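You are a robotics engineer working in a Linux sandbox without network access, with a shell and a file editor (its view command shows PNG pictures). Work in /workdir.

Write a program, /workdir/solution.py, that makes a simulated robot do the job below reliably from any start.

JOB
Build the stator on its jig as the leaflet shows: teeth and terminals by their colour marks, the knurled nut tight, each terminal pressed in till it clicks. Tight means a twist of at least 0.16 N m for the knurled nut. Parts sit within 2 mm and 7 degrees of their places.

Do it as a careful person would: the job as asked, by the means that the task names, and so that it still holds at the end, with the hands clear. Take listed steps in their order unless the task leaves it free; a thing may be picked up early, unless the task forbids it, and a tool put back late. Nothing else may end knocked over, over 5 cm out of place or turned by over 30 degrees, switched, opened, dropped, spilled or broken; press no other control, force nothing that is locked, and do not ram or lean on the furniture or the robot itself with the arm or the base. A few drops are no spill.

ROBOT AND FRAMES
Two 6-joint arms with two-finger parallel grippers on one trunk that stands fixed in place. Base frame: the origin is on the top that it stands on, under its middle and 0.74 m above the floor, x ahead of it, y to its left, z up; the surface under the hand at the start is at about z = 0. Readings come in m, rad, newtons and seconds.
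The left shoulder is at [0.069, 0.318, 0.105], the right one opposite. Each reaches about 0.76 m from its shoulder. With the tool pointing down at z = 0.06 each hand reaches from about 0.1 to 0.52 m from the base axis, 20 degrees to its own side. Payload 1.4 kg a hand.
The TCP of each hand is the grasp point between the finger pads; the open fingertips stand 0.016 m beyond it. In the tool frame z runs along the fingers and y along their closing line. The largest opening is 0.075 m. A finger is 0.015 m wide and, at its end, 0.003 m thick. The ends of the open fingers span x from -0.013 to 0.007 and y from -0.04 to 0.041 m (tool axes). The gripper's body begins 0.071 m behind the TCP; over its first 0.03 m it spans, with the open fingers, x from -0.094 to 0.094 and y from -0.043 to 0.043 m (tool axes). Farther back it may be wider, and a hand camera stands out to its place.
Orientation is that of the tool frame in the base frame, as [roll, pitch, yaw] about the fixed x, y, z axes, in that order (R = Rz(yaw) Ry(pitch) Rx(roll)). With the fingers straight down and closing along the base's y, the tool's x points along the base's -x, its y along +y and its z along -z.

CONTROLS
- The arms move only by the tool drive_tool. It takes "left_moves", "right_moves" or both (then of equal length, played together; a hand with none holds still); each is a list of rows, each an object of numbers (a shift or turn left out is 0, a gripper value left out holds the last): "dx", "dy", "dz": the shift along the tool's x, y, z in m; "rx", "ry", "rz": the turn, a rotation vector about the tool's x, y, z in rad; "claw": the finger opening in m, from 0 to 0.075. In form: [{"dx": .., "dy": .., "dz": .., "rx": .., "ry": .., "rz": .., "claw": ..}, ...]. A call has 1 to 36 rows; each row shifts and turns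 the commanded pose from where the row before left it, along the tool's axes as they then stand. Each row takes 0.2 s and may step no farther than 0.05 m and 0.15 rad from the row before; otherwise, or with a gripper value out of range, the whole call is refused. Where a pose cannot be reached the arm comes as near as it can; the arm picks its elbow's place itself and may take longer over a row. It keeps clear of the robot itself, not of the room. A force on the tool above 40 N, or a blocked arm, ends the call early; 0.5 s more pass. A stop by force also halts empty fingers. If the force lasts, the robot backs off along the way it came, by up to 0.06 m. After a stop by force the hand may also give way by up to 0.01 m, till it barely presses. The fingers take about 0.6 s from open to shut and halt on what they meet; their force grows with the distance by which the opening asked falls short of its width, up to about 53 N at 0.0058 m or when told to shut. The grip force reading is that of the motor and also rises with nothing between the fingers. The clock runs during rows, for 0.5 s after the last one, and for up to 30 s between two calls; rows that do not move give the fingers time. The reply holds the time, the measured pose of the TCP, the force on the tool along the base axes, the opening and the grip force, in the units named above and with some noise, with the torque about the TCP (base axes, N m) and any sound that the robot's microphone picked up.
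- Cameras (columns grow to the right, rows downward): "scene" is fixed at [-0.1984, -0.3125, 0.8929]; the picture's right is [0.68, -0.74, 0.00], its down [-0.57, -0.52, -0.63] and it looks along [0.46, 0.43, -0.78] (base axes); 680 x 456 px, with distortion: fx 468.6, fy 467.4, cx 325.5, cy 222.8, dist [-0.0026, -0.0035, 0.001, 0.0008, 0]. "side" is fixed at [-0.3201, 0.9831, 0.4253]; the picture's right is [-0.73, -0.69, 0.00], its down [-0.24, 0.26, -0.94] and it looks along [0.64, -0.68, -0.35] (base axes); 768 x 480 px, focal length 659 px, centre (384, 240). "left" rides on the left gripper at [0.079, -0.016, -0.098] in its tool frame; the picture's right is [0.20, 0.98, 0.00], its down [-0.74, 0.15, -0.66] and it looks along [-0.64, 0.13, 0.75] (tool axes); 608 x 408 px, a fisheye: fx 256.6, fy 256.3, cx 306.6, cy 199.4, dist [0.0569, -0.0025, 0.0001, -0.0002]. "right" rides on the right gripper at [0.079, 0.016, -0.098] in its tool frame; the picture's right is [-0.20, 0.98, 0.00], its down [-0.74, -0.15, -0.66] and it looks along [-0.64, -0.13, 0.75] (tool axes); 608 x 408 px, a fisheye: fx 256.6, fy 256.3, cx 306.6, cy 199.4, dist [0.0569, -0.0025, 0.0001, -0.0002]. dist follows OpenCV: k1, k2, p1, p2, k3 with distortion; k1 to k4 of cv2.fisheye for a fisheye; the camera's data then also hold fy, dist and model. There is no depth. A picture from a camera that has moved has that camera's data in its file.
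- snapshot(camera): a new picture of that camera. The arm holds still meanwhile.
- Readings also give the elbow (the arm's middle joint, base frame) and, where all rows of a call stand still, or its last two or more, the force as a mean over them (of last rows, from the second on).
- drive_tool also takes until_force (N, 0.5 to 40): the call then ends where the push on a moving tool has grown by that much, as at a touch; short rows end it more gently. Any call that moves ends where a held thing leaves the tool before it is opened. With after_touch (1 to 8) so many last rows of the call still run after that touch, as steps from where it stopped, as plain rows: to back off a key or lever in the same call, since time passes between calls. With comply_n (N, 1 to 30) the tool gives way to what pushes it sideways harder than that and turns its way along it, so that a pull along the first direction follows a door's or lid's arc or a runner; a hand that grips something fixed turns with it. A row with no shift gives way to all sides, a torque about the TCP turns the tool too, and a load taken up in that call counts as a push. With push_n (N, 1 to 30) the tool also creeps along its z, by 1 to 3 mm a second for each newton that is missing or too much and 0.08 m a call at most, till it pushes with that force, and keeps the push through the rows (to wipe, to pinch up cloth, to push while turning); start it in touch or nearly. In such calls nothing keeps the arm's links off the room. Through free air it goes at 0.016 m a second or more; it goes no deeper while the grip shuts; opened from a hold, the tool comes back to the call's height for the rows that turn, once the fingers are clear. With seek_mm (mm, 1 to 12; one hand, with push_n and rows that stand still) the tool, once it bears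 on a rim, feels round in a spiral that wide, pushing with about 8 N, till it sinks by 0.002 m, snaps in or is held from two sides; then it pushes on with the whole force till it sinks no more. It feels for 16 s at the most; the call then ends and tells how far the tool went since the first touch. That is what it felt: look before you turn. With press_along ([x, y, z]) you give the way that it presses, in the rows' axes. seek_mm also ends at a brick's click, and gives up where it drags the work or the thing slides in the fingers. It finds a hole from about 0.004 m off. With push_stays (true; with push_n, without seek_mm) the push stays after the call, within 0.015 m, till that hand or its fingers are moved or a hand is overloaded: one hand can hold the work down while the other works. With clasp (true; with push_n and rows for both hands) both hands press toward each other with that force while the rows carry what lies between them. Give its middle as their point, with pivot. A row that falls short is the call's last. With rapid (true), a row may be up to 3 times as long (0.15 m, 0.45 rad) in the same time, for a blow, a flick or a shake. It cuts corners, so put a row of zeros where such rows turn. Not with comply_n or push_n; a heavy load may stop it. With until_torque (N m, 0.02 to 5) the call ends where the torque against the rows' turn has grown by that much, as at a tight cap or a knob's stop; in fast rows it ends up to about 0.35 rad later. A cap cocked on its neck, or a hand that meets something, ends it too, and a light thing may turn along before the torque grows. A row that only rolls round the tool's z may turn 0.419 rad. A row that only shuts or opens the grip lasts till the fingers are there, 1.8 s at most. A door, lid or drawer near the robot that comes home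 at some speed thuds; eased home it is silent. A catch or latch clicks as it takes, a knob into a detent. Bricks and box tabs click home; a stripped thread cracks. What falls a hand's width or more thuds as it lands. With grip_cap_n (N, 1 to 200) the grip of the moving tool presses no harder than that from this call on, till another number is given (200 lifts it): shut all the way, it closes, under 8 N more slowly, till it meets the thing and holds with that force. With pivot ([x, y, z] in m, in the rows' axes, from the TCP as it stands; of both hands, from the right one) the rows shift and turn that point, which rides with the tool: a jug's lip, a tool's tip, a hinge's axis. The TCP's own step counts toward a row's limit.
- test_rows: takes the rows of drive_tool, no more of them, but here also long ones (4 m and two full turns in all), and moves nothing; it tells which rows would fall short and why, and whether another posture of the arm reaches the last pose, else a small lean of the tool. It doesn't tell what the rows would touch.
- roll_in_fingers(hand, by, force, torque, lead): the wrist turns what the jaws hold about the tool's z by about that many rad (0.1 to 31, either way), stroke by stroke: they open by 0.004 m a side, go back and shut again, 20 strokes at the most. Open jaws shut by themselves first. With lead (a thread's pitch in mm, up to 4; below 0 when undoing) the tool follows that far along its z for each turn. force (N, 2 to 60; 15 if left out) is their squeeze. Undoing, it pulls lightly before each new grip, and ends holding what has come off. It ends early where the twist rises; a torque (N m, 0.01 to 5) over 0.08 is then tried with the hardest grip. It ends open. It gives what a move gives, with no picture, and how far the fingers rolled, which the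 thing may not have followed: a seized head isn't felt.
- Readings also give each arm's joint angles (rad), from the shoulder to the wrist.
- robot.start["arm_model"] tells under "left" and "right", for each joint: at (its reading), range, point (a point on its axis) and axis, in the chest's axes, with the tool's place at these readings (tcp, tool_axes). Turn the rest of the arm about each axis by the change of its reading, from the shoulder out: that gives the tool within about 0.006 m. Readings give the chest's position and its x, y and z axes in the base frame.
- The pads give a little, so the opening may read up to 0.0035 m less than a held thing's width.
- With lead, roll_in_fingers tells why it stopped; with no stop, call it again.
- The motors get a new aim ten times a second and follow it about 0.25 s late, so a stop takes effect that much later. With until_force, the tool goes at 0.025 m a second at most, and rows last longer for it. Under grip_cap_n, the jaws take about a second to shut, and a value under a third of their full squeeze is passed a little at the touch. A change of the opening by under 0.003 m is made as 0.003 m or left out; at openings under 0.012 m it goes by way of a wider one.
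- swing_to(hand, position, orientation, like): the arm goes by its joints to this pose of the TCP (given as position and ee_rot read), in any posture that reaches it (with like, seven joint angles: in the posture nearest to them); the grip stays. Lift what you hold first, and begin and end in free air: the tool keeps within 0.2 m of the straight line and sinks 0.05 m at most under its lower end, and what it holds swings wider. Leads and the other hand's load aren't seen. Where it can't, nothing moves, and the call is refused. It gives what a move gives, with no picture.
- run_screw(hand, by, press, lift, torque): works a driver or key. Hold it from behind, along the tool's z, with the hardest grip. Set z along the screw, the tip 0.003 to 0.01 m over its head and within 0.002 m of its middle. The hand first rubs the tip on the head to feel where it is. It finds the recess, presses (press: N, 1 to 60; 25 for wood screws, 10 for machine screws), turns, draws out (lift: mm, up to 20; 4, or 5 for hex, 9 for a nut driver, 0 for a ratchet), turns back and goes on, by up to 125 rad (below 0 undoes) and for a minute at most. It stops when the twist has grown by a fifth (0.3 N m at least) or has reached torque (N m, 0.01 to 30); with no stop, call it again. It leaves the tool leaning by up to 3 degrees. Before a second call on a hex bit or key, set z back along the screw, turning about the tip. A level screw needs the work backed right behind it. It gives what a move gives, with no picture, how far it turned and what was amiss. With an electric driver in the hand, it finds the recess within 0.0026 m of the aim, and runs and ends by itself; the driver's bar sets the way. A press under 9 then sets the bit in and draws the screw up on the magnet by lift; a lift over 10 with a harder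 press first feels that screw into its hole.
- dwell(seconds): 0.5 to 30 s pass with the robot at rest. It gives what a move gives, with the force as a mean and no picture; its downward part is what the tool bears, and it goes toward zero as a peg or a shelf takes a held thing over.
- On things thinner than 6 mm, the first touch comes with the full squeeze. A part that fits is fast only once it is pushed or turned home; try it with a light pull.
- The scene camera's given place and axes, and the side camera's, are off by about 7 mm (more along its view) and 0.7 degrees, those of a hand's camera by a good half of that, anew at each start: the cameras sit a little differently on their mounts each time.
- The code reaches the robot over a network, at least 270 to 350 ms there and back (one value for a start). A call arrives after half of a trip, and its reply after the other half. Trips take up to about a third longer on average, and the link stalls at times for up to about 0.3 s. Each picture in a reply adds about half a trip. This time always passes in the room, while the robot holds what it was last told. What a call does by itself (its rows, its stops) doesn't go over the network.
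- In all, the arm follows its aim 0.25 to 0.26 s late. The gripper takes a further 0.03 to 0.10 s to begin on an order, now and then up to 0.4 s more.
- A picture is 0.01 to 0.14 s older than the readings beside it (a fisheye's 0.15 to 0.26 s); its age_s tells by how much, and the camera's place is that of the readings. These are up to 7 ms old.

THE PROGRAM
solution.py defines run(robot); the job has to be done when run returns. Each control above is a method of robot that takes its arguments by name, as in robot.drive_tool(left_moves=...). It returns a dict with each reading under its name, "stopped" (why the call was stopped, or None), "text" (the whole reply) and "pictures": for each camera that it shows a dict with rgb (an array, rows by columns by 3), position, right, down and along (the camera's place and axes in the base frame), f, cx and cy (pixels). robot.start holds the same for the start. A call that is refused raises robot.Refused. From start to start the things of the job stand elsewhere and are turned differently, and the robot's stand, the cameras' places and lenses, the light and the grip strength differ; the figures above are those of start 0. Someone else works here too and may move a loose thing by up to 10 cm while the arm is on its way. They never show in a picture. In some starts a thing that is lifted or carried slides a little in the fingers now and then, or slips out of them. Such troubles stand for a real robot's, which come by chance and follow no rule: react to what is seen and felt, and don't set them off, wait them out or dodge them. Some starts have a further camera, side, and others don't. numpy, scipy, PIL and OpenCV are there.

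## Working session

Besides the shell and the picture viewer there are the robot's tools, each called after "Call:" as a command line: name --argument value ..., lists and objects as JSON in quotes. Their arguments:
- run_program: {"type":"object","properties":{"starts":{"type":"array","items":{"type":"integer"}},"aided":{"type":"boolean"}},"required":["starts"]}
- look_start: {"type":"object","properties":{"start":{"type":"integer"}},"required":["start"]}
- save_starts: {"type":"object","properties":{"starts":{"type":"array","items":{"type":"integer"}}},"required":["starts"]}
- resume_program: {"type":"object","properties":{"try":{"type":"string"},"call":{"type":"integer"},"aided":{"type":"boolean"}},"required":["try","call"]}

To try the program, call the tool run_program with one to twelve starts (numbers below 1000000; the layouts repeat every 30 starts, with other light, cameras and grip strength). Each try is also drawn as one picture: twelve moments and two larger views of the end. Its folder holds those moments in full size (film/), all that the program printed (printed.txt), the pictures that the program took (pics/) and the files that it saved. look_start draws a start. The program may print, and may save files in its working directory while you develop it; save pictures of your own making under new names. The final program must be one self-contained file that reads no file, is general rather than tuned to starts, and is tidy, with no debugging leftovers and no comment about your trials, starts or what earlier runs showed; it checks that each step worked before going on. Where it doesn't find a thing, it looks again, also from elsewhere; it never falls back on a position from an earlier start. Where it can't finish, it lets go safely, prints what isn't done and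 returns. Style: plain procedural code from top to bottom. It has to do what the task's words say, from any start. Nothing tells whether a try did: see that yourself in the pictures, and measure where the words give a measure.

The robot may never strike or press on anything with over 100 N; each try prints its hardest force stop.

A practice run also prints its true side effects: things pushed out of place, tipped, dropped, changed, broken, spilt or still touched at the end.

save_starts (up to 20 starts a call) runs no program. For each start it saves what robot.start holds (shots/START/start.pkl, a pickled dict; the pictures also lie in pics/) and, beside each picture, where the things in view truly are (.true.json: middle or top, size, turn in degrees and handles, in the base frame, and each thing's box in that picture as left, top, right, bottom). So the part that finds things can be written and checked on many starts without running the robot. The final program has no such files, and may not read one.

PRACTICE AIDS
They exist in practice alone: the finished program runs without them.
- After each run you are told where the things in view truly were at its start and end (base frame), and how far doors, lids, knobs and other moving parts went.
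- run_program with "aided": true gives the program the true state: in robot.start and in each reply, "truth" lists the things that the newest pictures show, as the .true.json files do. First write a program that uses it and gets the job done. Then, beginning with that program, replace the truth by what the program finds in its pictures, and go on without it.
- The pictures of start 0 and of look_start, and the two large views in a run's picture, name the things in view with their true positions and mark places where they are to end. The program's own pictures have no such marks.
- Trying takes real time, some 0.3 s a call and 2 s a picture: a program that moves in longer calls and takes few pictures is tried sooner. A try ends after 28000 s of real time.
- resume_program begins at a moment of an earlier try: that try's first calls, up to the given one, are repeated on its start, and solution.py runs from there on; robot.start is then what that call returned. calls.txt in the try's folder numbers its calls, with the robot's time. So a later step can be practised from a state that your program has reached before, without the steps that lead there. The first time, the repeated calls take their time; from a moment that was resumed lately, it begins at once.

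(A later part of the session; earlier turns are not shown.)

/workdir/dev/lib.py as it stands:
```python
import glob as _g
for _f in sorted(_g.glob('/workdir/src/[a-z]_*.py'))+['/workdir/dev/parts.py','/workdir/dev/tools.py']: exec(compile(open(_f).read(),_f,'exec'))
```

```bash
cd /workdir && cat src/i_handling.py src/l_job.py
```

```text
# ---------------------------------------------------------------- taking and putting down

def lose(thing):
    thing.update(pose=None, near=middle(thing), sure=False, fitted=False)


def outlook(hand, q, place):
    """How well a hand's camera sees a place on the table and its surroundings."""
    tool, points = tool_pose(hand, q), place * [1, 1, 0] + np.r_[grid([-0.06, 0.06], [-0.06, 0.06], [0.01]), grid([0], [0], [0, 0.02, 0.04, 0.06])]
    return in_plain_view(hand, 0.075, tool, points).sum() / norm((tool @ mount(hand))[:3, 3] - place)


def search(robot, views=()):
    """Look again for the things whose places aren't known: first from nearby, then all over the table."""
    lost = [t for t in THINGS if t['pose'] is None]
    spots = [t['near'] for t in lost if t['near'] is not None]
    centre, views = (spots[0] if spots else JIG['pose'][:3, 3]), list(views)
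    stations = [(hand, posture(hand, heading + np.random.uniform(-0.15, 0.15), *place)) for hand in SIDE for heading, *place in SWEEP]
    stations.sort(key=lambda station: -outlook(*station, centre))
    CRUISE['height'] = OVER_ALL
    for group, patch in ((stations[:4], (centre[:2], (0.17, 0.17))), (stations[4:], (JIG['pose'][:2, 3], TABLE))):
        for hand, goal in sorted(group, key=lambda s: (s[0], s[1][0])):
            park(robot, other_hand(hand))
            travel(robot, hand, goal, 0.075)
            views.append(look(robot, hand))
        find_things(views, *patch)
        dbg('search', [(t['name'], t['pose'] is not None and middle(t).round(3), round(t['merit'], 2)) for t in lost])
        if all(t['pose'] is not None for t in lost if t['near'] is not None) and spots:
            break
    for thing in lost:
        thing['near'] = None
    CRUISE['height'] = OVER_TEETH


def inspect(robot, hand, thing, unsure=0.005, earlier=()):
    """Look at a resting thing from close by and bring its pose up to date. Gives the picture."""
    before = thing['pose']  # dev
    view = look(robot, hand)
    support, share = settle(thing, [*earlier, view], unsure, True)
    dbg('inspect', thing['name'], support, share, mm(inv(before) @ thing['pose']), truth_near(thing))
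    if support < 0.2 or share < max(0.25, 0.75 - support):
        lose(thing)
        raise Mishap(f"the {thing['name']} isn't where it was seen")
    return view


def viewpoint(thing, hands, earlier=()):
    """A hand and its posture for seeing a long thing side-on, and otherwise than the earlier pictures do; None if there is none."""
    place, options = middle(thing), []
    tools = shift(*place) @ compose(compose(rz(around(12)), ry(np.radians(np.arange(-70, 35, 14)))), DOWN @ shift(z=np.array([-0.045, -0.075])))
    for hand in hands:
        q, sight = joints_for(hand, tools), unit((tools @ mount(hand))[:, :3, 3] - place)
        costs = np.abs(sight @ thing['pose'][:3, 2]) + 8 * norm(tools[:, :3, 3] - place, axis=1) + 2 * norm(place - foot(hand)[:3, 3])
        costs += 0.1 * norm(q - ARM[hand]['aim'], axis=1) + 0.15 * np.random.random(len(q))
        costs -= 30 * gap_to(surroundings(thing), place + sight[:, None] * np.linspace(0.03, 0.11, 9)[:, None], enough=0.015)
        for view in earlier:
            costs += 1.5 * np.exp(-(norm(sight - unit(view['camera'][:3, 3] - place), axis=1) / 0.6) ** 2)
        q, costs = q[ease(q) > 0.1], costs[ease(q) > 0.1]
        if len(q):
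            clear = (clearance(hand, q, 0.045, surroundings()) > 0.012) & (nearness_to_robot(hand, q) < 0.3)
            options += zip(costs[clear], [hand] * len(q), q[clear].tolist())
    return min(options)[1:] if options else None


def study(robot, thing):
    """Make sure from two sides how a long thing lies."""
    hands, views = tuple(SIDE), []
    while len(views) < 2 and (found := viewpoint(thing, hands, views)):
        hand, goal = found
        park(robot, other_hand(hand))
        travel(robot, hand, np.array(goal), 0.045)
        hands, views = [hand], views + [inspect(robot, hand, thing, earlier=views)]
    thing['sure'] = len(views) == 2


def built_in(*without):
    return [(t['model'], t['pose']) for t in THINGS if t['fitted'] and not any(t is other for other in without)]


def regard_load(hand, view, unsure=1.0):
    """Measure how the thing lies in the fingers: near where it was, or farther off if it has slid. False if it doesn't look as it should.
    A terminal shows end-on, so that its lean can't be told and its edges may mislead; only its colour tells that it has slid."""
    arm = ARM[hand]
    model, pose, end_on = arm['holds']['model'], view['tool'] @ arm['grip'], arm['holds']['kind'] == 'terminal'
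    spread = np.r_[0.0015, 0.0006, 0.0015, [0.005] * 3 if end_on else [0.012, 0.05, 0.015]]
    poses, supports = zip(*[fit(model, pose, [view], spread * size, view['tool'] @ shift(z=0.011), built_in()) for size in (unsure, 3.0)])
    shares = agreement(model, np.array(poses), [view])[0]
    best = np.argmax((shares + [0.08, 0]) if end_on else (supports + 0.4 * shares + [0.05, 0]))
    dbg('load', best, np.round(supports, 2), shares.round(2), mm(inv(pose) @ poses[best]))
    arm['grip'] = inv(view['tool']) @ poses[best]
    return supports[best] > 0.15


def fingertip_height(tool):
    return apply(tool, hand_balls(0.02)[:, :3])[:, 2].min()


def held(hand):
    return here(hand) @ ARM[hand]['grip']


def carry(robot, hand, *poses, **options):
    """Move the held thing through these poses."""
    return glide(robot, hand, *[pose @ inv(ARM[hand]['grip']) for pose in poses], **options)


def rise(robot, hand):
    """Lift the hand straight up, till its fingers are above the loose things beside them."""
    tool = here(hand)
    tops = [heights(t).max() for t in movable(surroundings()) if norm((middle(t) - tool[:3, 3])[:2]) < 0.04]
    more = max(tops, default=0.0) + 0.004 - fingertip_height(tool) - HOVER
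    glide(robot, hand, *shift(z=HOVER + np.array([0.0, more] if more > 0 else [0.0])) @ tool, speed=0.06)


def touch_down(robot, hand, pose):
    """Lower the tool through a pose till it meets something, by 9 mm too deep at most."""
    home_in(robot, hand, shift(z=0.009) @ pose, 1.5 * MM, 2)
    for depth in (0.0, 0.003, 0.006, 0.009):
        glide(robot, hand, shift(z=-depth) @ pose, speed=0.025, touching=True)
        dbg('down', depth, (here(hand) - pose)[:3, 3].round(4), ARM[hand]['reply'][hand + '_ft_force'])
        if (here(hand) - pose)[2, 3] + depth > 2.5 * MM:
            break


def confirm(robot, hand, thing, unsure, within):
    """Look whether a thing lies as it was thought to."""
    before = thing['pose']
    inspect(robot, hand, thing, unsure)
    moves = apply(thing['pose'], thing['model']['hull']) - apply(before, thing['model']['hull'])
    if norm(moves, axis=1).max() > 0.012 or norm(moves.mean(0)) > within:
        thing['sure'] = False
        raise Mishap(f"the {thing['name']} lies otherwise than it seemed")


def pick(robot, step):
    """Take a thing as planned and lift it. The try counts as a fumble till it has worked."""
    hand, thing, tool, arm = step['hand'], step['thing'], step['tool'], ARM[step['hand']]
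    thing['pose'] = step['pose']
    if not (allowed(robot, hand, shift(z=np.array([HOVER, -0.003])) @ thing['pose'] @ tool) and allowed(robot, hand, step['onward'], 0.006)):
        raise Mishap(f"the {hand} arm would meet the robot, carrying the {thing['name']} that way")
    FUMBLES.append(dict(kind=thing['kind'], place=middle(thing), grip=step['grip']))
    go_to(robot, hand, shift(z=HOVER) @ thing['pose'] @ tool, step['opening'])
    confirm(robot, hand, thing, 0.005, 0.012)
    grasp = thing['pose'] @ tool
    home_in(robot, hand, shift(z=0.6 * HOVER) @ grasp, 2 * MM)
    if fingertip_height(grasp) < heights(thing).min() + 0.004:
        touch_down(robot, hand, grasp)
        glide(robot, hand, shift(z=0.5 * MM) @ here(hand), speed=0.03, touching=True)
    else:
        home_in(robot, hand, grasp, 1.0 * MM)
    confirm(robot, hand, thing, 0.002, 0.005)
    off = untwist(inv(here(hand)) @ thing['pose'] @ tool)
    dbg('grip off', mm(twist(off)))
    if norm(off[:3]) > 6.5 * MM:
        raise Mishap(f"the fingers don't get round the {thing['name']}")
    set_opening(robot, hand, 0.0)
    dbg('shut', arm['width'], step['width'], arm['reply'][hand + '_grip_force'])
    if abs(arm['width'] + 1 * MM - step['width']) > 3.5 * MM:
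        set_opening(robot, hand, step['opening'])
        thing['sure'] = False
        raise Mishap(f"the fingers missed the {thing['name']}")
    arm.update(holds=thing, grip=twist(off * [1, 0, 1, 0, 1, 0]) @ inv(tool))
    glide(robot, hand, shift(z=HOVER) @ grasp, speed=0.06)
    regard_load(hand, look(robot, hand))
    FUMBLES.pop()


def nudge(robot, thing):
    """Push a thing out of a corner, along the table. False if there is no way to."""
    for hand, tools in list_nudges(thing)[:30]:
        if allowed(robot, hand, tools):
            break
    else:
        return False
    before, push = middle(thing), (tools[-1] - tools[1])[:3, 3]
    dbg('NUDGE', hand, thing['name'], before.round(3), push.round(3), tools[1][:3, 2].round(2))
    for fumble in fumbles_with(thing):
        fumble['kind'] = None
    FUMBLES.append(dict(kind=None, place=before))
    go_to(robot, hand, tools[0], NARROW)
    confirm(robot, hand, thing, 0.005, 0.012)
    touch_down(robot, hand, shift(*middle(thing) - before) @ tools[1])
    start = shift(z=MM) @ here(hand)
    glide(robot, hand, start, shift(*push) @ start, shift(*0.85 * push) @ start, speed=0.03, touching=True)
    dbg('pushed', mm(inv(shift(*0.85 * push) @ start) @ here(hand)), ARM[hand]['reply'][hand + '_ft_force'])
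    thing['pose'] = shift(*push) @ thing['pose']
    rise(robot, hand)
    lose(thing)
    return True


def let_go(robot, hand, lift=0.0):
    """Take the load off the arm and open the fingers, at first so little that they steady the thing; then rise from it."""
    arm, pose = ARM[hand], held(hand)
    glide(robot, hand, shift(z=lift) @ here(hand), speed=0.03, touching=True)
    arm['holds']['pose'], arm['holds'] = pose, None
    for opening in arm['width'] + np.array([0.0045, 0.01]):
        set_opening(robot, hand, opening)
    rise(robot, hand)


def put_down(robot, hand, target):
    """Lower the held thing till the table bears it, and let go. A standing tooth tips over easily, but least from a lean toward its back."""
    arm, thing = ARM[hand], ARM[hand]['holds']
    standing = thing['kind'] == 'tooth' and is_upright(target)
    go_to(robot, hand, shift(z=HOVER) @ target @ inv(arm['grip']))
    regard_load(hand, look(robot, hand))
    touch_down(robot, hand, target @ ry(0.04 * standing) @ inv(arm['grip']))
    let_go(robot, hand, 0.8 * MM * standing)
    thing['pose'] = shift(*(thing['pose'] - target)[:3, 3]) @ target
    inspect(robot, hand, thing)


def set_aside(robot, hand):
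    """Put the held thing down on the handiest free spot, else back where it was taken."""
    arm, thing = ARM[hand], ARM[hand]['holds']
    spots = free_spots(thing)
    costs, postures = reach_costs(hand, (shift(z=np.array([HOVER, 0])) @ spots[:, None] @ inv(arm['grip']))[:, :, None])
    usable = np.isfinite(costs[:, 0])
    spots, costs, postures = spots[usable], costs[usable, 0], postures[usable, :, 0].swapaxes(0, 1)
    costs += crowding(hand, postures, np.full(len(spots), arm['width'] + ELBOW_ROOM), surroundings())
    costs += nearness_to_robot(hand, postures[-1]) + norm(spots[:, :3, 3] - [0.3, 0.2 * SIDE[hand], 0], axis=1)
    put_down(robot, hand, spots[costs.argmin()] if np.isfinite(costs).any() else thing['pose'])




# ---------------------------------------------------------------- the job

TROUBLES = (Mishap, ValueError, IndexError)
ORDER = ('red tooth', 'yellow tooth', 'blue tooth', 'sleeve', 'mandrel', 'board', 'nut', 'blue terminal', 'yellow terminal', 'red terminal')


def loose(name):
    return [t for t in THINGS if t['name'] == name and not t['fitted']]


def goals_for(thing):
    """The poses in which a thing may end, the way from them to where building in begins, and the step that does it."""
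    jig, board, kind = JIG['pose'], part_named('board')['pose'], thing['kind']
    if kind == 'tooth':
        pockets = jig @ rz(POCKET_ANGLES[MARK_COLOURS == thing['colour']]) @ shift(0.039, 0, 0.0154)
        return [goal for goal in pockets if all(norm(pose - goal) > 0.01 for _, pose in built_in())], shift(0.025, 0, 0.025), fit_tooth
    if kind == 'sleeve':
        return jig @ rz(np.pi / 2 + around(2)) @ shift(z=0.024), shift(z=0.064), fit_sleeve
    if kind == 'mandrel':
        return jig @ rz(around(12)) @ shift(z=0.024), shift(z=0.064), fit_mandrel
    if kind == 'board':
        return [jig @ BOARD_PLACE], shift(z=0.042), fit_board
    if kind == 'nut':
        return board @ spot_on_board(thing) @ rz(around(12)), shift(z=0.025), fit_nut
    return board @ spot_on_board(thing) @ rz(around(24)), BESIDE_SOCKET, fit_terminal


def find_out(robot, name):
    """Look for what is needed to be known about the loose things of this name. Gives those that have been seen."""
    if any(t['pose'] is None and t['near'] is not None for t in THINGS) or all(t['pose'] is None for t in loose(name)):
        search(robot)
    things = [t for t in loose(name) if t['pose'] is not None]
    if not things:
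        raise Mishap(f'no {name} is to be seen')
    if not any(is_upright(t['pose']) for t in things):
        for thing in things:
            if not thing['sure']:
                study(robot, thing)
    return things


def bring(robot, name):
    """Build in one thing of this name; or move it to where it can be taken better, or another out of its way."""
    things = find_out(robot, name)
    thing, step = plan(things, *goals_for(things[0])[:2])
    if is_cornered(thing, step): dbg('CORNERED', thing['name'], step and step['cost'])
    if is_cornered(thing, step) and nudge(robot, thing):
        return
    if step is None:
        lose(thing)
        raise Mishap(f"there is no way to take the {thing['name']}")
    hand, goal = step['hand'], step['target']
    dbg('PLAN', hand, thing['name'], middle(thing).round(3), 'up' if is_upright(thing['pose']) else 'lying', int(step['grip'][1]), round(step['cost'], 1), 'FINAL' if step['final'] else goal[:3, 3].round(3))
    pick(robot, step)
    if not step['final']:
        put_down(robot, hand, goal)
        return
    _, lead_in, build_in = goals_for(thing)
    go_to(robot, hand, goal @ lead_in @ inv(ARM[hand]['grip']))
    if not build_in(robot, hand, goal):
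        raise Mishap(f"the {name} doesn't go in")
    let_go(robot, hand)
    if thing['kind'] in ('nut', 'terminal'):
        goal = part_named('board')['pose'] @ spot_on_board(thing)
    thing.update(pose=goal, fitted=True, turned=0.0)
    if not sits_well(robot, hand, thing):
        lose(thing)
        raise Mishap(f"the {name} doesn't sit in its place")
    checkpoint('fitted ' + name)


def free_hands(robot):
    """After a mishap: lift the hands, and set down what they hold."""
    for hand, arm in ARM.items():
        if arm['holds'] and arm['holds']['fitted']:
            release_nut(robot, hand)
        if here(hand)[2, 3] < OVER_ALL:
            rise(robot, hand)
        if arm['holds']:
            set_aside(robot, hand)


def not_done():
    """The steps that are still open, in their order."""
    nut = part_named('nut')
    steps = [name for name in ORDER for _ in loose(name)]
    if not (nut['fitted'] and nut['tight']):
        steps.insert(sum(name in ORDER[:7] for name in steps), 'tightening')
    return steps + ['setting the board true'] * (not part_named('board')['trued'])


def build(robot):
    """Work through the leaflet's steps, planning anew after each mishap."""
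    upset, setbacks = False, 0
    while (steps := not_done()) and setbacks < 25:
        try:
            if upset:
                free_hands(robot)
            if steps[0] in ORDER:
                bring(robot, steps[0])
            elif steps[0] == 'tightening':
                tighten_nut(robot)
                align_board(robot, 1.5 * MM)
            else:
                part_named('board')['trued'] = align_board(robot, 1.0 * MM)
            upset = False
        except TROUBLES as trouble:
            print(trouble)
            dbg('MISHAP', trouble if isinstance(trouble, Mishap) else __import__('traceback').format_exc())
            upset = True
        setbacks = 0 if len(not_done()) < len(steps) else setbacks + 1


def stand_back(robot):
    """Leave nothing in the hands, and take them clear of the work."""
    for _ in range(2):
        try:
            free_hands(robot)
            break
        except TROUBLES as trouble:
            print(trouble)
    for hand, arm in ARM.items():
        if arm['holds']:
            let_go(robot, hand)
        park(robot, hand)


def run(robot):
    if not survey(robot):
        print('The jig is not to be seen; nothing has been built.')
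        return
    build(robot)
    stand_back(robot)
    print(f"Not done: {', '.join(not_done())}." if not_done() else 'The stator is built.')
```

```bash
cd /workdir && cat dev/data.py dev/spy.py dev/main.py dev/showlog.py; export OMP_NUM_THREADS=1 OPENBLAS_NUM_THREADS=1; (timeout 560 python3 t56.py a > /tmp/pa.txt 2>&1 & timeout 560 python3 t56.py b > /tmp/pb.txt 2>&1; wait); sort /tmp/pa.txt /tmp/pb.txt
```

```text
exec(open('/workdir/dev/showlog.py').read())
def dbg(*a): pass
DATA=sorted(glob.glob('/workdir/data/??_*[0-9].pkl'))
def cam_of(p):
    C=shift(*p['position']); C[:3,:3]=Rotation.from_matrix(np.array([p['right'],p['down'],p['along']]).T).as_matrix(); return C
def load(f):
    D=pickle.load(open(f,'rb')); ERROR.update(D['E']); WHITE.update(D['W']); JIG['pose']=D['jig']
    V=[make_view(h,p,inverse(h,cam_of(p)@inv(mount(h,np.zeros(17)))),o) for h,p,o in D['pics']]
    if not THINGS: list_things()
    for t in THINGS: t.update(pose=None,merit=0.0,fitted=False,sure=False,shunned=[],near=None)
    return V,D
def load_found(f):
    S=pickle.load(open(f[:-4]+'.found','rb')); restore(S)
def choose(args):
    if len(args)==1 and args[0] in 'ab': return DATA['ab'.index(args[0])::2]
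    return [f for f in DATA if any(os.path.basename(f).startswith(a) for a in args)]
import pickle, time, os, json
np.set_printoptions(precision=4, suppress=True, linewidth=200)
_LOG=open('debug.txt','w',buffering=1)
def dbg(*a):
    print(f'[{SPY.n}]',*[round(float(x),3) if isinstance(x,(float,np.floating)) else x for x in a],file=_LOG)
def mm(T):
    v=untwist(T); return f"({' '.join(f'{x*1e3:.1f}' for x in v[:3])} | {' '.join(f'{x:.1f}' for x in np.degrees(v[3:]))})"
class Spy:
    def __init__(s,robot):
        global SPY; SPY=s
        s.r=robot; s.start=robot.start; s.Refused=robot.Refused; s.n=0; s.log=[]; s.servo=[]; s.last=robot.start; s.loud=False; s.truth=None
    def __getattr__(s,name):
        def call(**k):
            r=getattr(s.r,name)(**k); s.n+=1
            if name=='snapshot':
                h=k['camera']; s.log.append(dict(h=h,pic=r['pictures'][h],truth=r.get('truth'),r=s.last,name='',n=s.n,state=state())); s.truth=r.get('truth')
            else:
                if 't' in r: s.last=r
                extra={a:b for a,b in r.items() if not a.startswith(('left_','right_','chest')) and 'joints allow' not in a and a not in ('t','text','pictures','truth','stops so far') and b is not None}
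                if extra or s.loud:
                    h=k.get('hand') or ('left' if 'left_moves' in k else 'right')
                    dbg('  call',name,h,{a:b for a,b in k.items() if 'moves' not in a},'t',r.get('t'),'F',r.get(h+'_ft_force'),'w',r.get(h+'_grip_width'),extra)
            return r
        return call
def state():
    return dict(n=SPY.n,t=SPY.last.get('t'),ERROR={h:e.copy() for h,e in ERROR.items()},WHITE=dict(WHITE),LENS=dict(LENS),jig=JIG['pose'],
        things=[{k:v for k,v in t.items() if k!='model'} for t in THINGS],leaflet=LEAFLET['pose'],
        arm={h:dict(a,reply=None,holds=None if a['holds'] is None else [t is a['holds'] for t in THINGS].index(True)) for h,a in ARM.items()})
def restore(S):
    ERROR.update(S['ERROR']); WHITE.update(S['WHITE']); LENS.update(S['LENS']); JIG['pose']=S['jig']; LEAFLET['pose']=S['leaflet']
    if not THINGS: list_things()
    for t,u in zip(THINGS,S['things']): t.update(u)
    FIXTURES[:]=robot_fixtures()+[JIG,LEAFLET]; CRUISE['height']=OVER_TEETH
    for h,a in S['arm'].items(): ARM[h].update(a,holds=None if a['holds'] is None else THINGS[a['holds']])
def checkpoint(name):
    pickle.dump(state(),open(f'ck_{SPY.n}.pkl','wb')); dbg('== checkpoint',name,'t',SPY.last.get('t'))
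def resumed():
    """state of the run that is being resumed, if any: the checkpoint whose arm postures match"""
    import glob
    if SPY.start.get('t',9)<1: return False
    r=SPY.r.dwell(seconds=0.5); best=(9,None,None)
    for f in sorted(glob.glob('/workdir/runs/*/ck_*.pkl')):
        S=pickle.load(open(f,'rb'))
        d=sum(np.abs(read_joints(r,h)-S['arm'][h]['joints']).sum() for h in SIDE)+0.01*abs(S.get('t',r['t']-5)-r['t'])
        if d<best[0]: best=(d,f,S)
    S=best[2]; restore(S); SPY.n=S['n']+1; SPY.last=r; dbg('resumed',best[:2])
    for h in SIDE:
        ARM[h].setdefault('sent',ARM[h]['aim']); ARM[h].setdefault('adrift',False); note(r,h)
    return True
def save_log(): pickle.dump(SPY.log,open('log.pkl','wb')); pickle.dump(SPY.servo,open('servo.pkl','wb'))
def truths(names=('nut','board','mandrel')):
    T=SPY.truth or []
    T=T['things'] if isinstance(T,dict) else T
    return ' '.join(f"{t['name'].split()[-1 if 'terminal' not in t['name'] else 0]}{t['centre']}{t['yaw']:.0f}/{t['tilt']}" for t in T if any(n in t['name'] for n in names))
def truth_near(thing):
    T=SPY.truth or []
    T=T['things'] if isinstance(T,dict) else T
    T=[t for t in T if all(w in t['name'] for w in thing['name'].split())]
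    if not T or thing['pose'] is None: return ''
    t=min(T,key=lambda t:norm(np.array(t['centre'])-middle(thing)))
    return f"T{t['centre']}{t['yaw']:.0f}/{t['tilt']}".replace(' ','')
def run(robot):
    robot=Spy(robot)
    try:
        if not resumed():
            survey(robot); checkpoint('survey')
            dbg('missing',[t['name'] for t in THINGS if t['pose'] is None])
        build(robot)
        stand_back(robot)
        print('not done',not_done())
    except Exception:
        import traceback; dbg(traceback.format_exc())
    finally:
        dbg('END t',SPY.last.get('t')); save_log()
exec(open('/workdir/dev/lib.py').read())
exec(open('/workdir/dev/spy.py').read().replace("open('debug.txt','w',buffering=1)","sys.stdout"))
class SPY: n=0; last={}
def load_log(run):
    import glob
    run=glob.glob('/workdir/runs/'+run+'*')[0] if not run.startswith('/') else run
    return {e['n']:e for e in pickle.load(open(run+'/log.pkl','rb'))}
def view_of(e):
    restore(e['state']); h=e['h']; v=make_view(h,e['pic'],read_joints(e['r'],h),e['r'][h+'_grip_width']); ARM[h]['joints']=v['joints']; return v
def overlay(v,scale=1.0,items=None):
    im=cv2.resize(np.clip(v['image'][...,::-1],0,255).astype(np.uint8),None,fx=scale,fy=scale,interpolation=cv2.INTER_CUBIC)
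    h=v['hand']
    if items is None:
        items=[(t['model'],v['tool']@ARM[h]['grip'] if t is ARM[h]['holds'] else t['pose']) for t in THINGS if t['pose'] is not None]
    for model,pose in items:
        P=outline(model,(inv(pose)@v['camera'])[:3,3])[0]
        for p in pixels(v,apply(pose,P)):
            x,y=np.round((p+0.5)*scale-0.5).astype(int)
            if 0<=x<im.shape[1] and 0<=y<im.shape[0]: im[y,x]=(0,255,0)
    return im
def sheet(ims,cols,name='v/a.png'):
    while len(ims)%cols: ims.append(ims[0]*0)
    cv2.imwrite(name,np.vstack([np.hstack(ims[i:i+cols]) for i in range(0,len(ims),cols)]))
00 12 l l l l14l l l l l l l l l S:l M:l B:l N:r39l B:l10l Y:l17l R:r7l
01 17 l l l r7l l l l r l l r2l <[0.111, 0.359] None n22 l [0.0, 85.0]>l S:l M:l B:l N:r39l B:l11(4.6)l Y:l15l R:r8l
02 13 l l l r r l r l r l r r22(4.6)l S:l M:l B:r N:r30l B:r Y:r17r R:r17r
03 25 l r l l59l l l r r l l l r_122r_114r S:l M:l B:r N:r B:r8r Y:r R:r6r
04 28 r r r r r r r r r r r r_139(4.4)r_141r S:l M:r B:r N:r B:r Y:r R:r8r
05 11 r r r r r r r r0r r r r r46r S:l M:r B:r N:r B:r17r Y:r15r R:r8r
06 42 r r r r r r r r_95r_87r r r r r_67r_58r S:l M:r B:r N:r B:r8r Y:r R:r8l
07 13 r r r r48r r r r r r r r r_62r S:l M:r B:r N:r B:r Y:r17r R:r8r
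08 19 l r r l l l l r_141r l r l r_45r S:l M:l B:r N:r B:[yellow terminal]r7<[0.144, -0.298] None n99 r [33.0, -79.0]>r6r Y:r8r R:r8r
09 12 l l l l l r l l l l l l S:l M:l B:l N:l B:l15l Y:r13l R:r17l
10 15 l l l l_73(4.6)l_58l l l l r20l l l l l2l S:l M:l B:l N:r30l B:r17l Y:r R:r8l
11 7 l r r r4r r r l r r r l r7l S:l M:l B:r N:r B:r Y:r6r R:r8r
12 29 l l l l115l l l l r2l l l l l_136l_141l S:l M:l B:l N:r30l B:l Y:r8l R:r2l
13 16 l r r l r l l l l r l l_67l_58l S:l M:r B:r N:r30l B:l11l Y:r8r R:r
14 25 r r r l r l r l r r l33l r_95r_87r S:l M:l B:r N:r B:r Y:r8r R:r
15 20 r r r7r r_161(4.5)r_141r r r r r r r r r8r S:l M:r B:r N:r B:r Y:r R:r
16 12 l l r7l [blue tooth]l6<[0.141, 0.299] None n19 l [-0.0, -85.0]>l l l r l_58l l l l l S:l M:l B:l N:r39l B:l Y:l8l R:r
17 10 l r r l l r r l_141l r l r l3l S:l M:r135(5.0)r B:r N:r B:r9r Y:r R:r
18 9 l l l r7r l r l r0r l l l l8l S:l M:l B:l N:r30l B:r Y:l R:r6l
19 21 r r r r7r r r l7l r_102(4.5)r_88r r r r l_87l S:l M:r B:r N:r B:r Y:r9r R:r
20 25 l l l r_16r l l l l l l l l S:l M:l B:r N:r129l B:<[0.129, -0.322] None n70 r [33.0, -79.0]>r14l Y:l8l R:r
21 8 l r r l r l l r l l r l3l S:l M:l B:r N:r B:r8r Y:r13r R:r
22 11 r r l r r r l r47r r r r r S:l M:r B:r N:r B:r16r Y:r7r R:r17r
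23 5 r r r r31r r r r r2r r r r r_49r S:l M:r B:r N:r B:r8r Y:r8r R:r
24 6 r r r l8l r r r r r r r r S:l M:r B:r N:r B:r8r Y:r R:r8r
25 6 l l l l31l l l l l l l l l0l S:l M:l B:r N:l B:r8l Y:l R:l
26 43 l l r r47l l l r l_160(4.9)l_141l l l l l_84l_87l S:l M:l B:l N:l131l B:r7l Y:r8l R:r
27 8 l l l r8l l l l l l l l l7l S:l M:l B:r N:l B:r2l Y:l R:r8l
28 32 l l l l l l l l l l r r_160(4.5)r_141r S:l M:l B:l N:r30l B:l Y:r R:r8r
29 13 r r r r3r r r r l_141l r r r r31r S:l M:r B:r N:r B:r8r Y:r8r R:r
```

```bash
cd /workdir && ./build.sh dev/spy.py dev/main.py && cat src/j_building.py src/k_nut.py src/g_survey.py
```

```text
2353 solution.py
# ---------------------------------------------------------------- building in

BOARD_PLACE = shift(z=0.0767)
NUT_SEAT = shift(z=0.0153)    # on the board
PITCH, THREAD = 1.25 * MM, 7.5 * MM
BESIDE_SOCKET = shift(-0.03, 0, 0.02)


def in_hand(hand, view):
    return [(ARM[hand]['holds']['model'], view['tool'] @ ARM[hand]['grip'])] if ARM[hand]['holds'] else []


def locate(hand, view, goal):
    """A goal as this picture shows it, going by the jig's marks."""
    seen, support = fit(MARK_SPOTS, JIG['pose'], [view], [0.002, 0.002, 0.002, 0.006, 0.006, 0.008], goal, built_in() + in_hand(hand, view))
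    dbg('locate', support, mm(inv(goal) @ seen @ inv(JIG['pose']) @ goal))
    return seen @ inv(JIG['pose']) @ goal if support > 0.15 else goal


def work_in(robot, hand, goal, rim, lean, aside):
    """Bring the held thing down to its goal: leaning, so that one edge dips in first, then sideways, and then upright.
    rim: the height at which it meets its counterpart. aside: where it begins. Gives how high it stays above the goal."""
    def height():
        return (inv(goal) @ held(hand))[2, 3]

    grip, lean = ARM[hand]['grip'], twist([0, 0, 0, -lean[1], lean[0], 0])
    home_in(robot, hand, goal @ shift(*aside, rim + 0.005) @ lean @ inv(grip), speed=0.03, point=grip[:3, 3])
    for along in (0.0, 0.004, 0.008):
        carry(robot, hand, goal @ shift(*aside - along * unit(aside), rim - 0.0035) @ lean, speed=0.015, touching=True)
        dbg('   rim', mm(inv(goal @ shift(z=rim)) @ held(hand)), ARM[hand]['reply'][hand + '_ft_force'])
        if height() < rim - 0.0018:
            break
    else:
        return rim
    for z in np.linspace(rim, -0.0035, 2 + int(rim / 0.012))[1:]:
        carry(robot, hand, goal @ shift(z=z), speed=0.02, touching=True)
        dbg('   at', round(z * 1e3, 1), mm(inv(goal) @ held(hand)), ARM[hand]['reply'][hand + '_ft_force'])
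        if height() > max(z + 0.006, 0.003):
            break
    return height()


def fit_tooth(robot, hand, goal):
    beside = [(inv(goal) @ pose)[1, 3] for _, pose in built_in() if norm(pose[:3, 3] - goal[:3, 3]) < 0.025]
    for attempt in range(6):
        view = look(robot, hand)
        if not regard_load(hand, view, 0.5) and not attempt:
            return False
        seen = locate(hand, view, goal)
        if not attempt:
            carry(robot, hand, seen @ shift(0.02, 0, 0.015), seen @ shift(0.004, 0, 0.015), speed=0.04)
        toward = np.array([1.0, (-1 if sum(beside) > 0.01 else 1) * (-1) ** (attempt // 2) * (0.5 if len(beside) > 1 else 0.85)])
        if work_in(robot, hand, seen, 0.0086, 0.06 * toward, -toward * MM) < 0.0035:
            return True
        carry(robot, hand, shift(z=0.005) @ held(hand), seen @ shift(0.002, 0, 0.015), speed=0.03)
    return False


def fit_round(robot, hand, goal, rim, lean, aside, find=locate, seated=0.0035):
    """Slide a round part into or over its counterpart; aside is below 0 for one that goes inside."""
    for attempt in range(6):
        view = look(robot, hand)
        regard_load(hand, view)
        seen = find(hand, view, goal)
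        if not attempt:
            home_in(robot, hand, seen @ shift(z=rim + 0.018) @ inv(ARM[hand]['grip']), 2 * MM, point=ARM[hand]['grip'][:3, 3])
            view = look(robot, hand)
            regard_load(hand, view)
            seen = find(hand, view, goal)
        toward = (rz(attempt * 2.4) @ inv(goal) @ foot(hand))[:2, 3]
        if work_in(robot, hand, seen, rim, -lean * unit(toward), -aside * unit(toward)) < seated:
            return True
        carry(robot, hand, shift(z=0.005) @ held(hand), seen @ shift(z=rim + 0.008), speed=0.03)
    return False


def part_named(name):
    return next(t for t in THINGS if t['name'] == name)


def fit_sleeve(robot, hand, goal):
    return fit_round(robot, hand, goal, 0.0396, 0.025, 1 * MM)


def fit_mandrel(robot, hand, goal):
    return fit_round(robot, hand, goal, 0.0396, 0.035, -1 * MM)


def fit_board(robot, hand, goal):
    return fit_round(robot, hand, goal, 0.013, 0.04, 0.5 * MM)


def regard_board(hand, view, unsure_height=0.0003):
    """Measure the board against the jig's marks. Gives its place and its pose as this picture shows them."""
    board, home = part_named('board'), JIG['pose'] @ BOARD_PLACE
    place = locate(hand, view, home)
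    turned = place @ inv(home) @ board['pose'] @ rz(around(72))
    guess = turned[(agreement(board['model'], turned, [view])[0] + 0.03 * np.eye(72)[0]).argmax()]
    others = [(model, place @ inv(home) @ pose) for model, pose in built_in(board)] + in_hand(hand, view)
    seen, support = fit(board['model'], guess, [view], [0.0015, 0.0015, unsure_height, 0.001, 0.001, 0.04], guess, others)
    dbg('board', support, mm(inv(place) @ seen), truths())
    if support < 0.15:
        return place, place @ inv(home) @ board['pose']
    moved = home @ twist(untwist(inv(place) @ seen) * [1, 1, 0, 0, 0, 1]) @ inv(board['pose'])
    for thing in THINGS:
        if thing['fitted'] and thing['kind'] in ('board', 'nut', 'terminal'):
            thing['pose'] = moved @ thing['pose']
    return place, seen


def locate_on_board(hand, view, goal):
    """A goal on the stud or in a socket, as this picture shows the board."""
    board = regard_board(hand, view, 0.002)[1]
    return shift(*(board @ spot_on_board(ARM[hand]['holds']) - goal)[:3, 3]) @ goal


def spot_on_board(thing):
    return NUT_SEAT @ shift(z=THREAD) if thing['kind'] == 'nut' else SOCKETS[thing['colour']] @ shift(z=0.0035)


def fit_nut(robot, hand, goal):
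    return fit_round(robot, hand, goal, 0.0065, 0.04, 0.5 * MM, locate_on_board)


def press_home(robot, hand, seat):
    """Lower the held terminal till it meets something, and press it till it clicks. False if it doesn't."""
    def height():
        return (inv(seat) @ held(hand))[2, 3]

    grip = ARM[hand]['grip']
    home_in(robot, hand, seat @ shift(z=0.017) @ inv(grip), speed=0.03, point=grip[:3, 3])
    SOUNDS.clear()
    for z in np.arange(0.011, -0.012, -0.003):
        carry(robot, hand, seat @ shift(z=z), speed=0.02, touching=True)
        dbg('   at', z, mm(inv(seat) @ held(hand)), ARM[hand]['reply'][hand + '_ft_force'], SOUNDS[-1])
        if height() > z + 0.006:
            break
    for push in (5, 10, 15, 20, 25):
        if not any('snap' in sound for sound in SOUNDS):
            carry(robot, hand, seat @ shift(z=height() - 2 * MM), speed=0.02, touching=True, push=push)
            dbg('   press', push, mm(inv(seat) @ held(hand)), ARM[hand]['reply'][hand + '_ft_force'], SOUNDS[-1])
    carry(robot, hand, seat @ shift(z=height()), speed=0.02, touching=True)
    return any('snap' in sound for sound in SOUNDS)


def fit_terminal(robot, hand, goal):
    """The held terminal is looked at beside its socket, which has the same colour."""
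    for aside in np.array([[0, 0], [1, 0], [-1, 0], [0, 0.8], [0, -0.8]]) * 1.8 * MM:
        view = look(robot, hand)
        regard_load(hand, view, 0.0)
        seen = locate_on_board(hand, view, goal)
        carry(robot, hand, seen @ BESIDE_SOCKET, seen @ shift(z=0.02), speed=0.04)
        seen = locate_on_board(hand, look(robot, hand), goal) @ shift(*aside)
        dbg('over socket', truths((ARM[hand]['holds']['name'], 'board')))
        if press_home(robot, hand, seen):
            return True
        carry(robot, hand, seen @ shift(z=0.02), seen @ BESIDE_SOCKET, speed=0.03)
    return False


def looks_seated(hand, view, thing):
    """Whether a picture shows a built-in part in its place, or shows too little of that place to tell."""
    if thing['kind'] in ('board', 'nut', 'terminal'):
        seen = regard_board(hand, view)[1] @ inv(part_named('board')['pose']) @ thing['pose']
    else:
        seen = locate(hand, view, thing['pose'])
    others = [(model, seen @ inv(thing['pose']) @ pose) for model, pose in built_in(thing)]
    pose, support = fit(thing['model'], seen, [view], [0.001, 0.001, 0.002, 0.02, 0.02, 0.02], seen, others)
    (share,), (shown,) = agreement(thing['model'], pose[None], [view])
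    off = untwist(inv(seen) @ pose)
    dbg('SITS', thing['name'], support, share, shown, mm(inv(seen) @ pose), truth_near(thing))
    return shown < 60 or (support > 0.15 and share > 0.25 and norm(off[:3]) < 0.0045 and norm(off[3:5]) < 0.08)


def sits_well(robot, hand, thing):
    """Look whether a part that has just been let go stands in its place; in doubt, again from higher up."""
    if looks_seated(hand, look(robot, hand), thing):
        return True
    rise(robot, hand)
    return looks_seated(hand, look(robot, hand), thing)




# ---------------------------------------------------------------- tightening the nut

STROKE = 1.7    # how far the hand turns to either side
NUT_OPENING = 0.04
NUT_HOLD = pinch(shift(z=0.0204)[None], [8], 0.0105, 0.0292)[0]['tool']


def round_nut(hand, seat, angle):
    """The tool's pose at the nut, turned clockwise by this angle from its middle position."""
    return shift(*seat[:3, 3]) @ rz(np.arctan2(*(inv(foot(hand)) @ seat)[[1, 0], 3]) - angle) @ NUT_HOLD


def board_error():
    """How far the board lies from its place, and how far it is turned."""
    off = untwist(inv(JIG['pose'] @ BOARD_PLACE) @ part_named('board')['pose'])
    return norm(off[:2]), off[5]


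def swivel(robot, hand, angle, **options):
    """Turn the hand about the nut to this angle."""
    arm = ARM[hand]
    angles = np.linspace(arm['swivel'], angle, 2 + int(abs(angle - arm['swivel']) / 0.12))[1:]
    arm['swivel'] = angle
    return drive(robot, hand, joints_for(hand, round_nut(hand, arm['seat'], angles)), **options)


def hover_over_nut(robot, hand, angle):
    """Bring the open hand over the nut and measure the board."""
    go_to(robot, hand, shift(z=HOVER) @ round_nut(hand, part_named('board')['pose'] @ NUT_SEAT, angle), NUT_OPENING)
    ARM[hand].update(seat=regard_board(hand, look(robot, hand), 0.001)[1] @ NUT_SEAT, swivel=angle)


def grip_nut(robot, hand, angle):
    """Take the nut with the hand at this angle. Gives how high it stands over its seat."""
    arm, nut = ARM[hand], part_named('nut')
    if angle == arm['swivel']:
        glide(robot, hand, round_nut(hand, arm['seat'], angle), speed=0.04)
    else:
        swivel(robot, hand, angle)
    view = look(robot, hand)
    seat = regard_board(hand, view)[1] @ NUT_SEAT
    over = inv(part_named('board')['pose'] @ NUT_SEAT) @ nut['pose']
    seen, support = fit(nut['model'], seat @ shift(z=over[2, 3]), [view], [0.0005, 0.0005, 0.002, 0, 0, 0])
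    dbg('nut', support, mm(inv(seat) @ seen))
    if support < 0.15 and nut['turned'] < 2 * np.pi:
        lose(nut)
        raise Mishap('the nut is not on its stud')
    height = (inv(seat) @ seen)[2, 3]
    nut['pose'], arm['seat'] = part_named('board')['pose'] @ NUT_SEAT @ shift(z=height), seen @ shift(z=-height)
    home_in(robot, hand, round_nut(hand, arm['seat'], angle), 1.2 * MM)
    set_opening(robot, hand, 0.0)
    arm.update(holds=nut, grip=inv(here(hand)) @ arm['seat'] @ shift(z=height))
    return height


def release_nut(robot, hand):
    drive(robot, hand, ARM[hand]['aim'][None], touching=True)
    drive(robot, hand, ARM[hand]['joints'][None], touching=True)
    ARM[hand]['holds'] = None
    set_opening(robot, hand, NUT_OPENING)


def turned_since(angle):
    """How far the board has gone clockwise since it had this turn."""
    return np.angle(np.exp(1j * (angle - board_error()[1])))


def run_down(robot, hand):
    """Screw the nut down to just short of its seat, and take it anew. A push keeps the loose mandrel from turning along."""
    nut, before = part_named('nut'), board_error()[1]
    for _ in range(24):
        height = grip_nut(robot, hand, -STROKE)
        to_go = max(THREAD / PITCH * 2 * np.pi - 0.4 - nut['turned'], (height - 1.5 * MM) / PITCH * 2 * np.pi)
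        if to_go < 0.01 or (turned_since(before) > 0.15 and height < 1.5 * MM):
            return
        before, stroke = board_error()[1], min(to_go, 2 * STROKE)
        swivel(robot, hand, stroke - STROKE, touching=True, push=15.0)
        nut['turned'] += stroke
        release_nut(robot, hand)
    raise Mishap("the nut doesn't run down")


def draw_up(robot, hand):
    """Turn the gripped nut on under a firm push, till the mandrel's friction on the jig has given way and the board has followed
    for a good while. That takes 0.0085 N m for each newton that the mandrel bears. False if the stroke ends first."""
    arm, before = ARM[hand], board_error()[1]
    for angle in np.linspace(-STROKE, STROKE, 4)[1:]:
        reply = swivel(robot, hand, angle, touching=True, push=31.0)
        regard_board(hand, look(robot, hand))
        dbg('   draw', angle, reply[hand + '_ft_force'], reply[hand + '_moment'][2], mm(inv(round_nut(hand, arm['seat'], angle)) @ here(hand)))
        tight = 0.8 < turned_since(before) % (2 * np.pi) < 4.0 and reply[hand + '_ft_force'][2] > 18
        if tight:
            break
    slid = min(0.0, (here(hand) - round_nut(hand, arm['seat'], angle))[2, 3] + 0.005)    # the pads slide down the nut under the push
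    arm['seat'] = shift(z=slid) @ arm['seat']
    arm['aim'] = joints_for(hand, round_nut(hand, arm['seat'], angle))
    return tight


def board_is_true(within):
    """Whether no socket of the board is farther than this from its place."""
    aside, turned = board_error()
    return aside + 0.035 * abs(turned) < within


def true_board(robot, hand):
    """With the tight nut in the fingers, turn and shift the board to its place, easing the mandrel's weight off the jig. Then let go."""
    arm = ARM[hand]
    drive(robot, hand, arm['aim'][None], touching=True)
    swivel(robot, hand, np.clip(arm['swivel'] + board_error()[1], -STROKE, STROKE), touching=True)
    for _ in range(6):
        place, seen = regard_board(hand, look(robot, hand))
        if board_is_true(0.7 * MM) or abs(board_error()[1]) > 0.15:
            break
        off = untwist(inv(seen) @ place) * [1, 1, 0, 0, 0, 1]
        glide(robot, hand, seen @ twist(off) @ inv(seen) @ tool_pose(hand, arm['aim']), speed=0.02, touching=True, push=-2.0)
    release_nut(robot, hand)
    rise(robot, hand)


def nut_hand():
    return 'left' if JIG['pose'][1, 3] > 0 else 'right'


def tighten_nut(robot):
    hand, nut = nut_hand(), part_named('nut')
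    hover_over_nut(robot, hand, -STROKE)
    run_down(robot, hand)
    checkpoint('run down')
    nut['tight'] = draw_up(robot, hand)
    if not nut['tight']:
        raise Mishap('the nut is not tight yet')
    true_board(robot, hand)
    checkpoint('tight')


def align_board(robot, within):
    """Look at the board from over the nut, the fingers between the terminals, and set it true by the nut till it is."""
    hand = nut_hand()
    for attempt in range(5):
        if attempt:
            grip_nut(robot, hand, ARM[hand]['swivel'])
            true_board(robot, hand)
        angles = np.linspace(-1.0, 1.0, 21) - board_error()[1] / 2
        postures = joints_for(hand, round_nut(hand, part_named('board')['pose'] @ NUT_SEAT, angles))
        terminals = [t for t in THINGS if t['fitted'] and t['kind'] == 'terminal']
        gaps = clearance(hand, postures, NUT_OPENING, terminals).clip(max=0.004) - 0.001 * np.abs(angles - angles[10])
        hover_over_nut(robot, hand, angles[np.nanargmax(gaps)])
        dbg('ALIGN', board_error(), np.nanmax(gaps))
        if board_is_true(within + 0.15 * MM * attempt):
            return True
    return False


# ---------------------------------------------------------------- the survey

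SWEEP = [(1.1, 0.16, 0.16, 0.0), (0.3, 0.16, 0.16, 0.0), (-0.45, 0.16, 0.16, 0.0), (-1.2, 0.16, 0.16, 0.0), (-0.7, 0.24, 0.16, 0.2, -1.9),
         (-1.0, 0.3, 0.21, 0.3), (-0.35, 0.3, 0.21, 0.3), (0.3, 0.3, 0.21, 0.3), (0.95, 0.3, 0.21, 0.3), (0.8, 0.24, 0.16, 0.2, 1.9)]


def calibration_postures(hand, jig, count):
    """Postures as unlike one another as can be, from which the hand's camera sees the jig."""
    facing = -SIDE[hand] * np.arctan2(*(inv(foot(hand)) @ jig)[[1, 0], 3])
    q = np.random.default_rng(0).uniform([facing - 0.8, -0.6, 0.5, -0.2, 0.8, -1.9], [facing + 0.8, 1.0, 2.3, 1.46, 2.35, 1.9], (30000, 6))
    tool = forward(hand, q)
    camera = tool @ mount(hand)
    distance = norm(camera[:, :3, 3] - jig[:3, 3], axis=1)
    fair = (camera[:, 2, 3] > 0.5 * distance) & (tool[:, 2, 2] < -0.6) & (tool[:, 2, 3] < 0.3) & (tool[:, 1, 3] * SIDE[hand] > -0.08)
    q, tool, distance = q[fair], tool[fair], distance[fair]
    fair = in_plain_view(hand, 0.075, tool, apply(jig, MARKS)).sum(1) > 10
    q, distance = q[fair], distance[fair]
    fair = clearance(hand, q, 0.075, FIXTURES, rough=True, floor=OVER_ALL - 0.02) > 0.02
    q = q[fair][np.argsort(distance[fair])[:120]]
    chosen = list(q[:1])
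    while 0 < len(chosen) < count:
        chosen.append(q[norm((q[:, None] - chosen) * [1, 1, 1, 1, 1.3, 0.5], axis=2).min(1).argmax()])
    return sorted(chosen, key=lambda q: q[5])


def robot_fixtures():
    """The trunk, whose pole leans back, and the arms' feet."""
    trunk = [rod(51, 0, 46, sides=16), box(-36, 36, 36, 46, 64), rod(33, 64, 100, sides=16), np.r_[rod(22, 90, 100, sides=12), rod(22, 440, 450, -120, sides=12)]]
    stand = [box(-42, 28, 101, 0, 4), rod(33, 0, 60, sides=16), lathe([(33, 55), (44, 80), (44, 130)], sides=16)]
    return [body([(corners, DARK) for corners in solids], pose) for solids, pose in ((trunk, np.eye(4)), (stand, foot('left')), (stand, foot('right')))]


def sweep(robot, astray):
    """Pictures of the whole table from both hands, with the jig's marks in them."""
    views = []
    for hand in SIDE:
        park(robot, other_hand(hand))
        for heading, *place in SWEEP:
            travel(robot, hand, posture(hand, heading + astray, *place))
            views.append(look(robot, hand))
            views[-1]['marks'] = find_marks(views[-1])
    return views


def survey(robot):
    """Find the jig, calibrate the arms on it, and find the things. False if the jig doesn't show."""
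    FIXTURES[:] = robot_fixtures() + [body([(box(465, 700, 900, 0, 450), DARK)], np.eye(4))]
    for hand in SIDE:
        note(robot.start, hand, guided=True)
    for hand in SIDE:
        glide(robot, hand, tool_pose(hand, posture(hand, -ARM[hand]['aim'][0], 0.24, 0.19, 0.2)), speed=0.15, opening=0.075)
    views = []
    for astray in (0.0, 0.2, -0.2):
        views += sweep(robot, astray)
        if any(view['marks'] for view in views):
            break
    else:
        return False
    tools = {hand: measure_fingertips(hand, [v for v in views if v['hand'] == hand])[0] for hand in SIDE}
    jig, _ = calibrate(views, tools)
    for hand in SIDE:
        park(robot, other_hand(hand))
        for goal in calibration_postures(hand, jig, 7):
            travel(robot, hand, goal)
            views.append(look(robot, hand))
            views[-1]['marks'] = find_marks(views[-1])
    jig, misfit = calibrate(views, tools)
    dbg('jig', jig[:2, 3], misfit)
    balance_colours([develop(view) for view in views], jig)
    views = [develop(view) for view in views]
    JIG['pose'], LEAFLET['pose'] = jig, find_leaflet(views, jig)
    FIXTURES[:] = robot_fixtures() + [JIG, FIXTURES[-1] if LEAFLET['pose'] is None else LEAFLET]
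    list_things()
    find_things(views, jig[:2, 3], TABLE)
    if any(t['pose'] is None for t in THINGS):
        search(robot, views)
    CRUISE['height'] = OVER_TEETH
    return True
```

Call:
resume_program --try "042_start76" --call 979 --aided true

```text
start 76: the program ran to its end; ended at 2075 s after 66 calls; force stops 0; side effects: none; picture: runs/044_start76/film.png
truly, at the start (base frame, m): red wound tooth middle [0.052, -0.071, 0.031], turned 100.0 degrees; red wound tooth middle [0.354, 0.347, 0.031], turned -176.0 degrees; yellow wound tooth middle [0.458, 0.25, 0.031], turned 162.0 degrees; yellow wound tooth middle [0.131, 0.517, 0.031], turned -94.0 degrees; blue wound tooth middle [0.125, 0.084, 0.031], turned 168.0 degrees; blue wound tooth middle [0.163, 0.243, 0.031], turned -9.0 degrees; red wound tooth middle [0.136, 0.303, 0.031], turned 164.0 degrees; red wound tooth middle [0.365, -0.138, 0.031], turned 120.0 degrees; yellow wound tooth middle [0.173, 0.406, 0.011], turned 134.0 degrees; yellow wound tooth middle [0.161, 0.194, 0.031], turned 30.0 degrees; blue wound tooth middle [0.431, 0.195, 0.031], turned -36.0 degrees; blue wound tooth middle [0.331, 0.122, 0.031], turned 150.0 degrees; stator sleeve middle [0.413, 0.527, 0.015], turned 96.0 degrees; centring mandrel middle [0.421, 0.361, 0.041], turned -110.0 degrees; connection board middle [0.425, 0.055, 0.008], turned 11.0 degrees; knurled nut middle [0.499, -0.121, 0.01], turned 97.0 degrees
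truly, at the end (base frame, m): red wound tooth middle [0.28, 0.265, 0.046], turned 105.0 degrees; red wound tooth middle [0.3, 0.185, 0.046], turned -75.0 degrees; yellow wound tooth middle [0.33, 0.215, 0.046], turned -16.0 degrees; yellow wound tooth middle [0.33, 0.235, 0.046], turned 15.0 degrees; blue wound tooth middle [0.261, 0.196, 0.046], turned -135.0 degrees; blue wound tooth middle [0.301, 0.265, 0.046], turned 75.0 degrees; red wound tooth middle [0.26, 0.254, 0.046], turned 135.0 degrees; red wound tooth middle [0.319, 0.196, 0.046], turned -45.0 degrees; yellow wound tooth middle [0.25, 0.236, 0.046], turned 165.0 degrees; yellow wound tooth middle [0.25, 0.214, 0.046], turned -165.0 degrees; blue wound tooth middle [0.279, 0.185, 0.046], turned -105.0 degrees; blue wound tooth middle [0.319, 0.254, 0.046], turned 44.0 degrees; stator sleeve middle [0.289, 0.226, 0.039], turned -91.0 degrees; centring mandrel middle [0.29, 0.225, 0.065], turned -109.0 degrees; connection board middle [0.29, 0.225, 0.084], turned -90.0 degrees; knurled nut middle [0.29, 0.225, 0.102], turned 176.0 degrees
not done []
```

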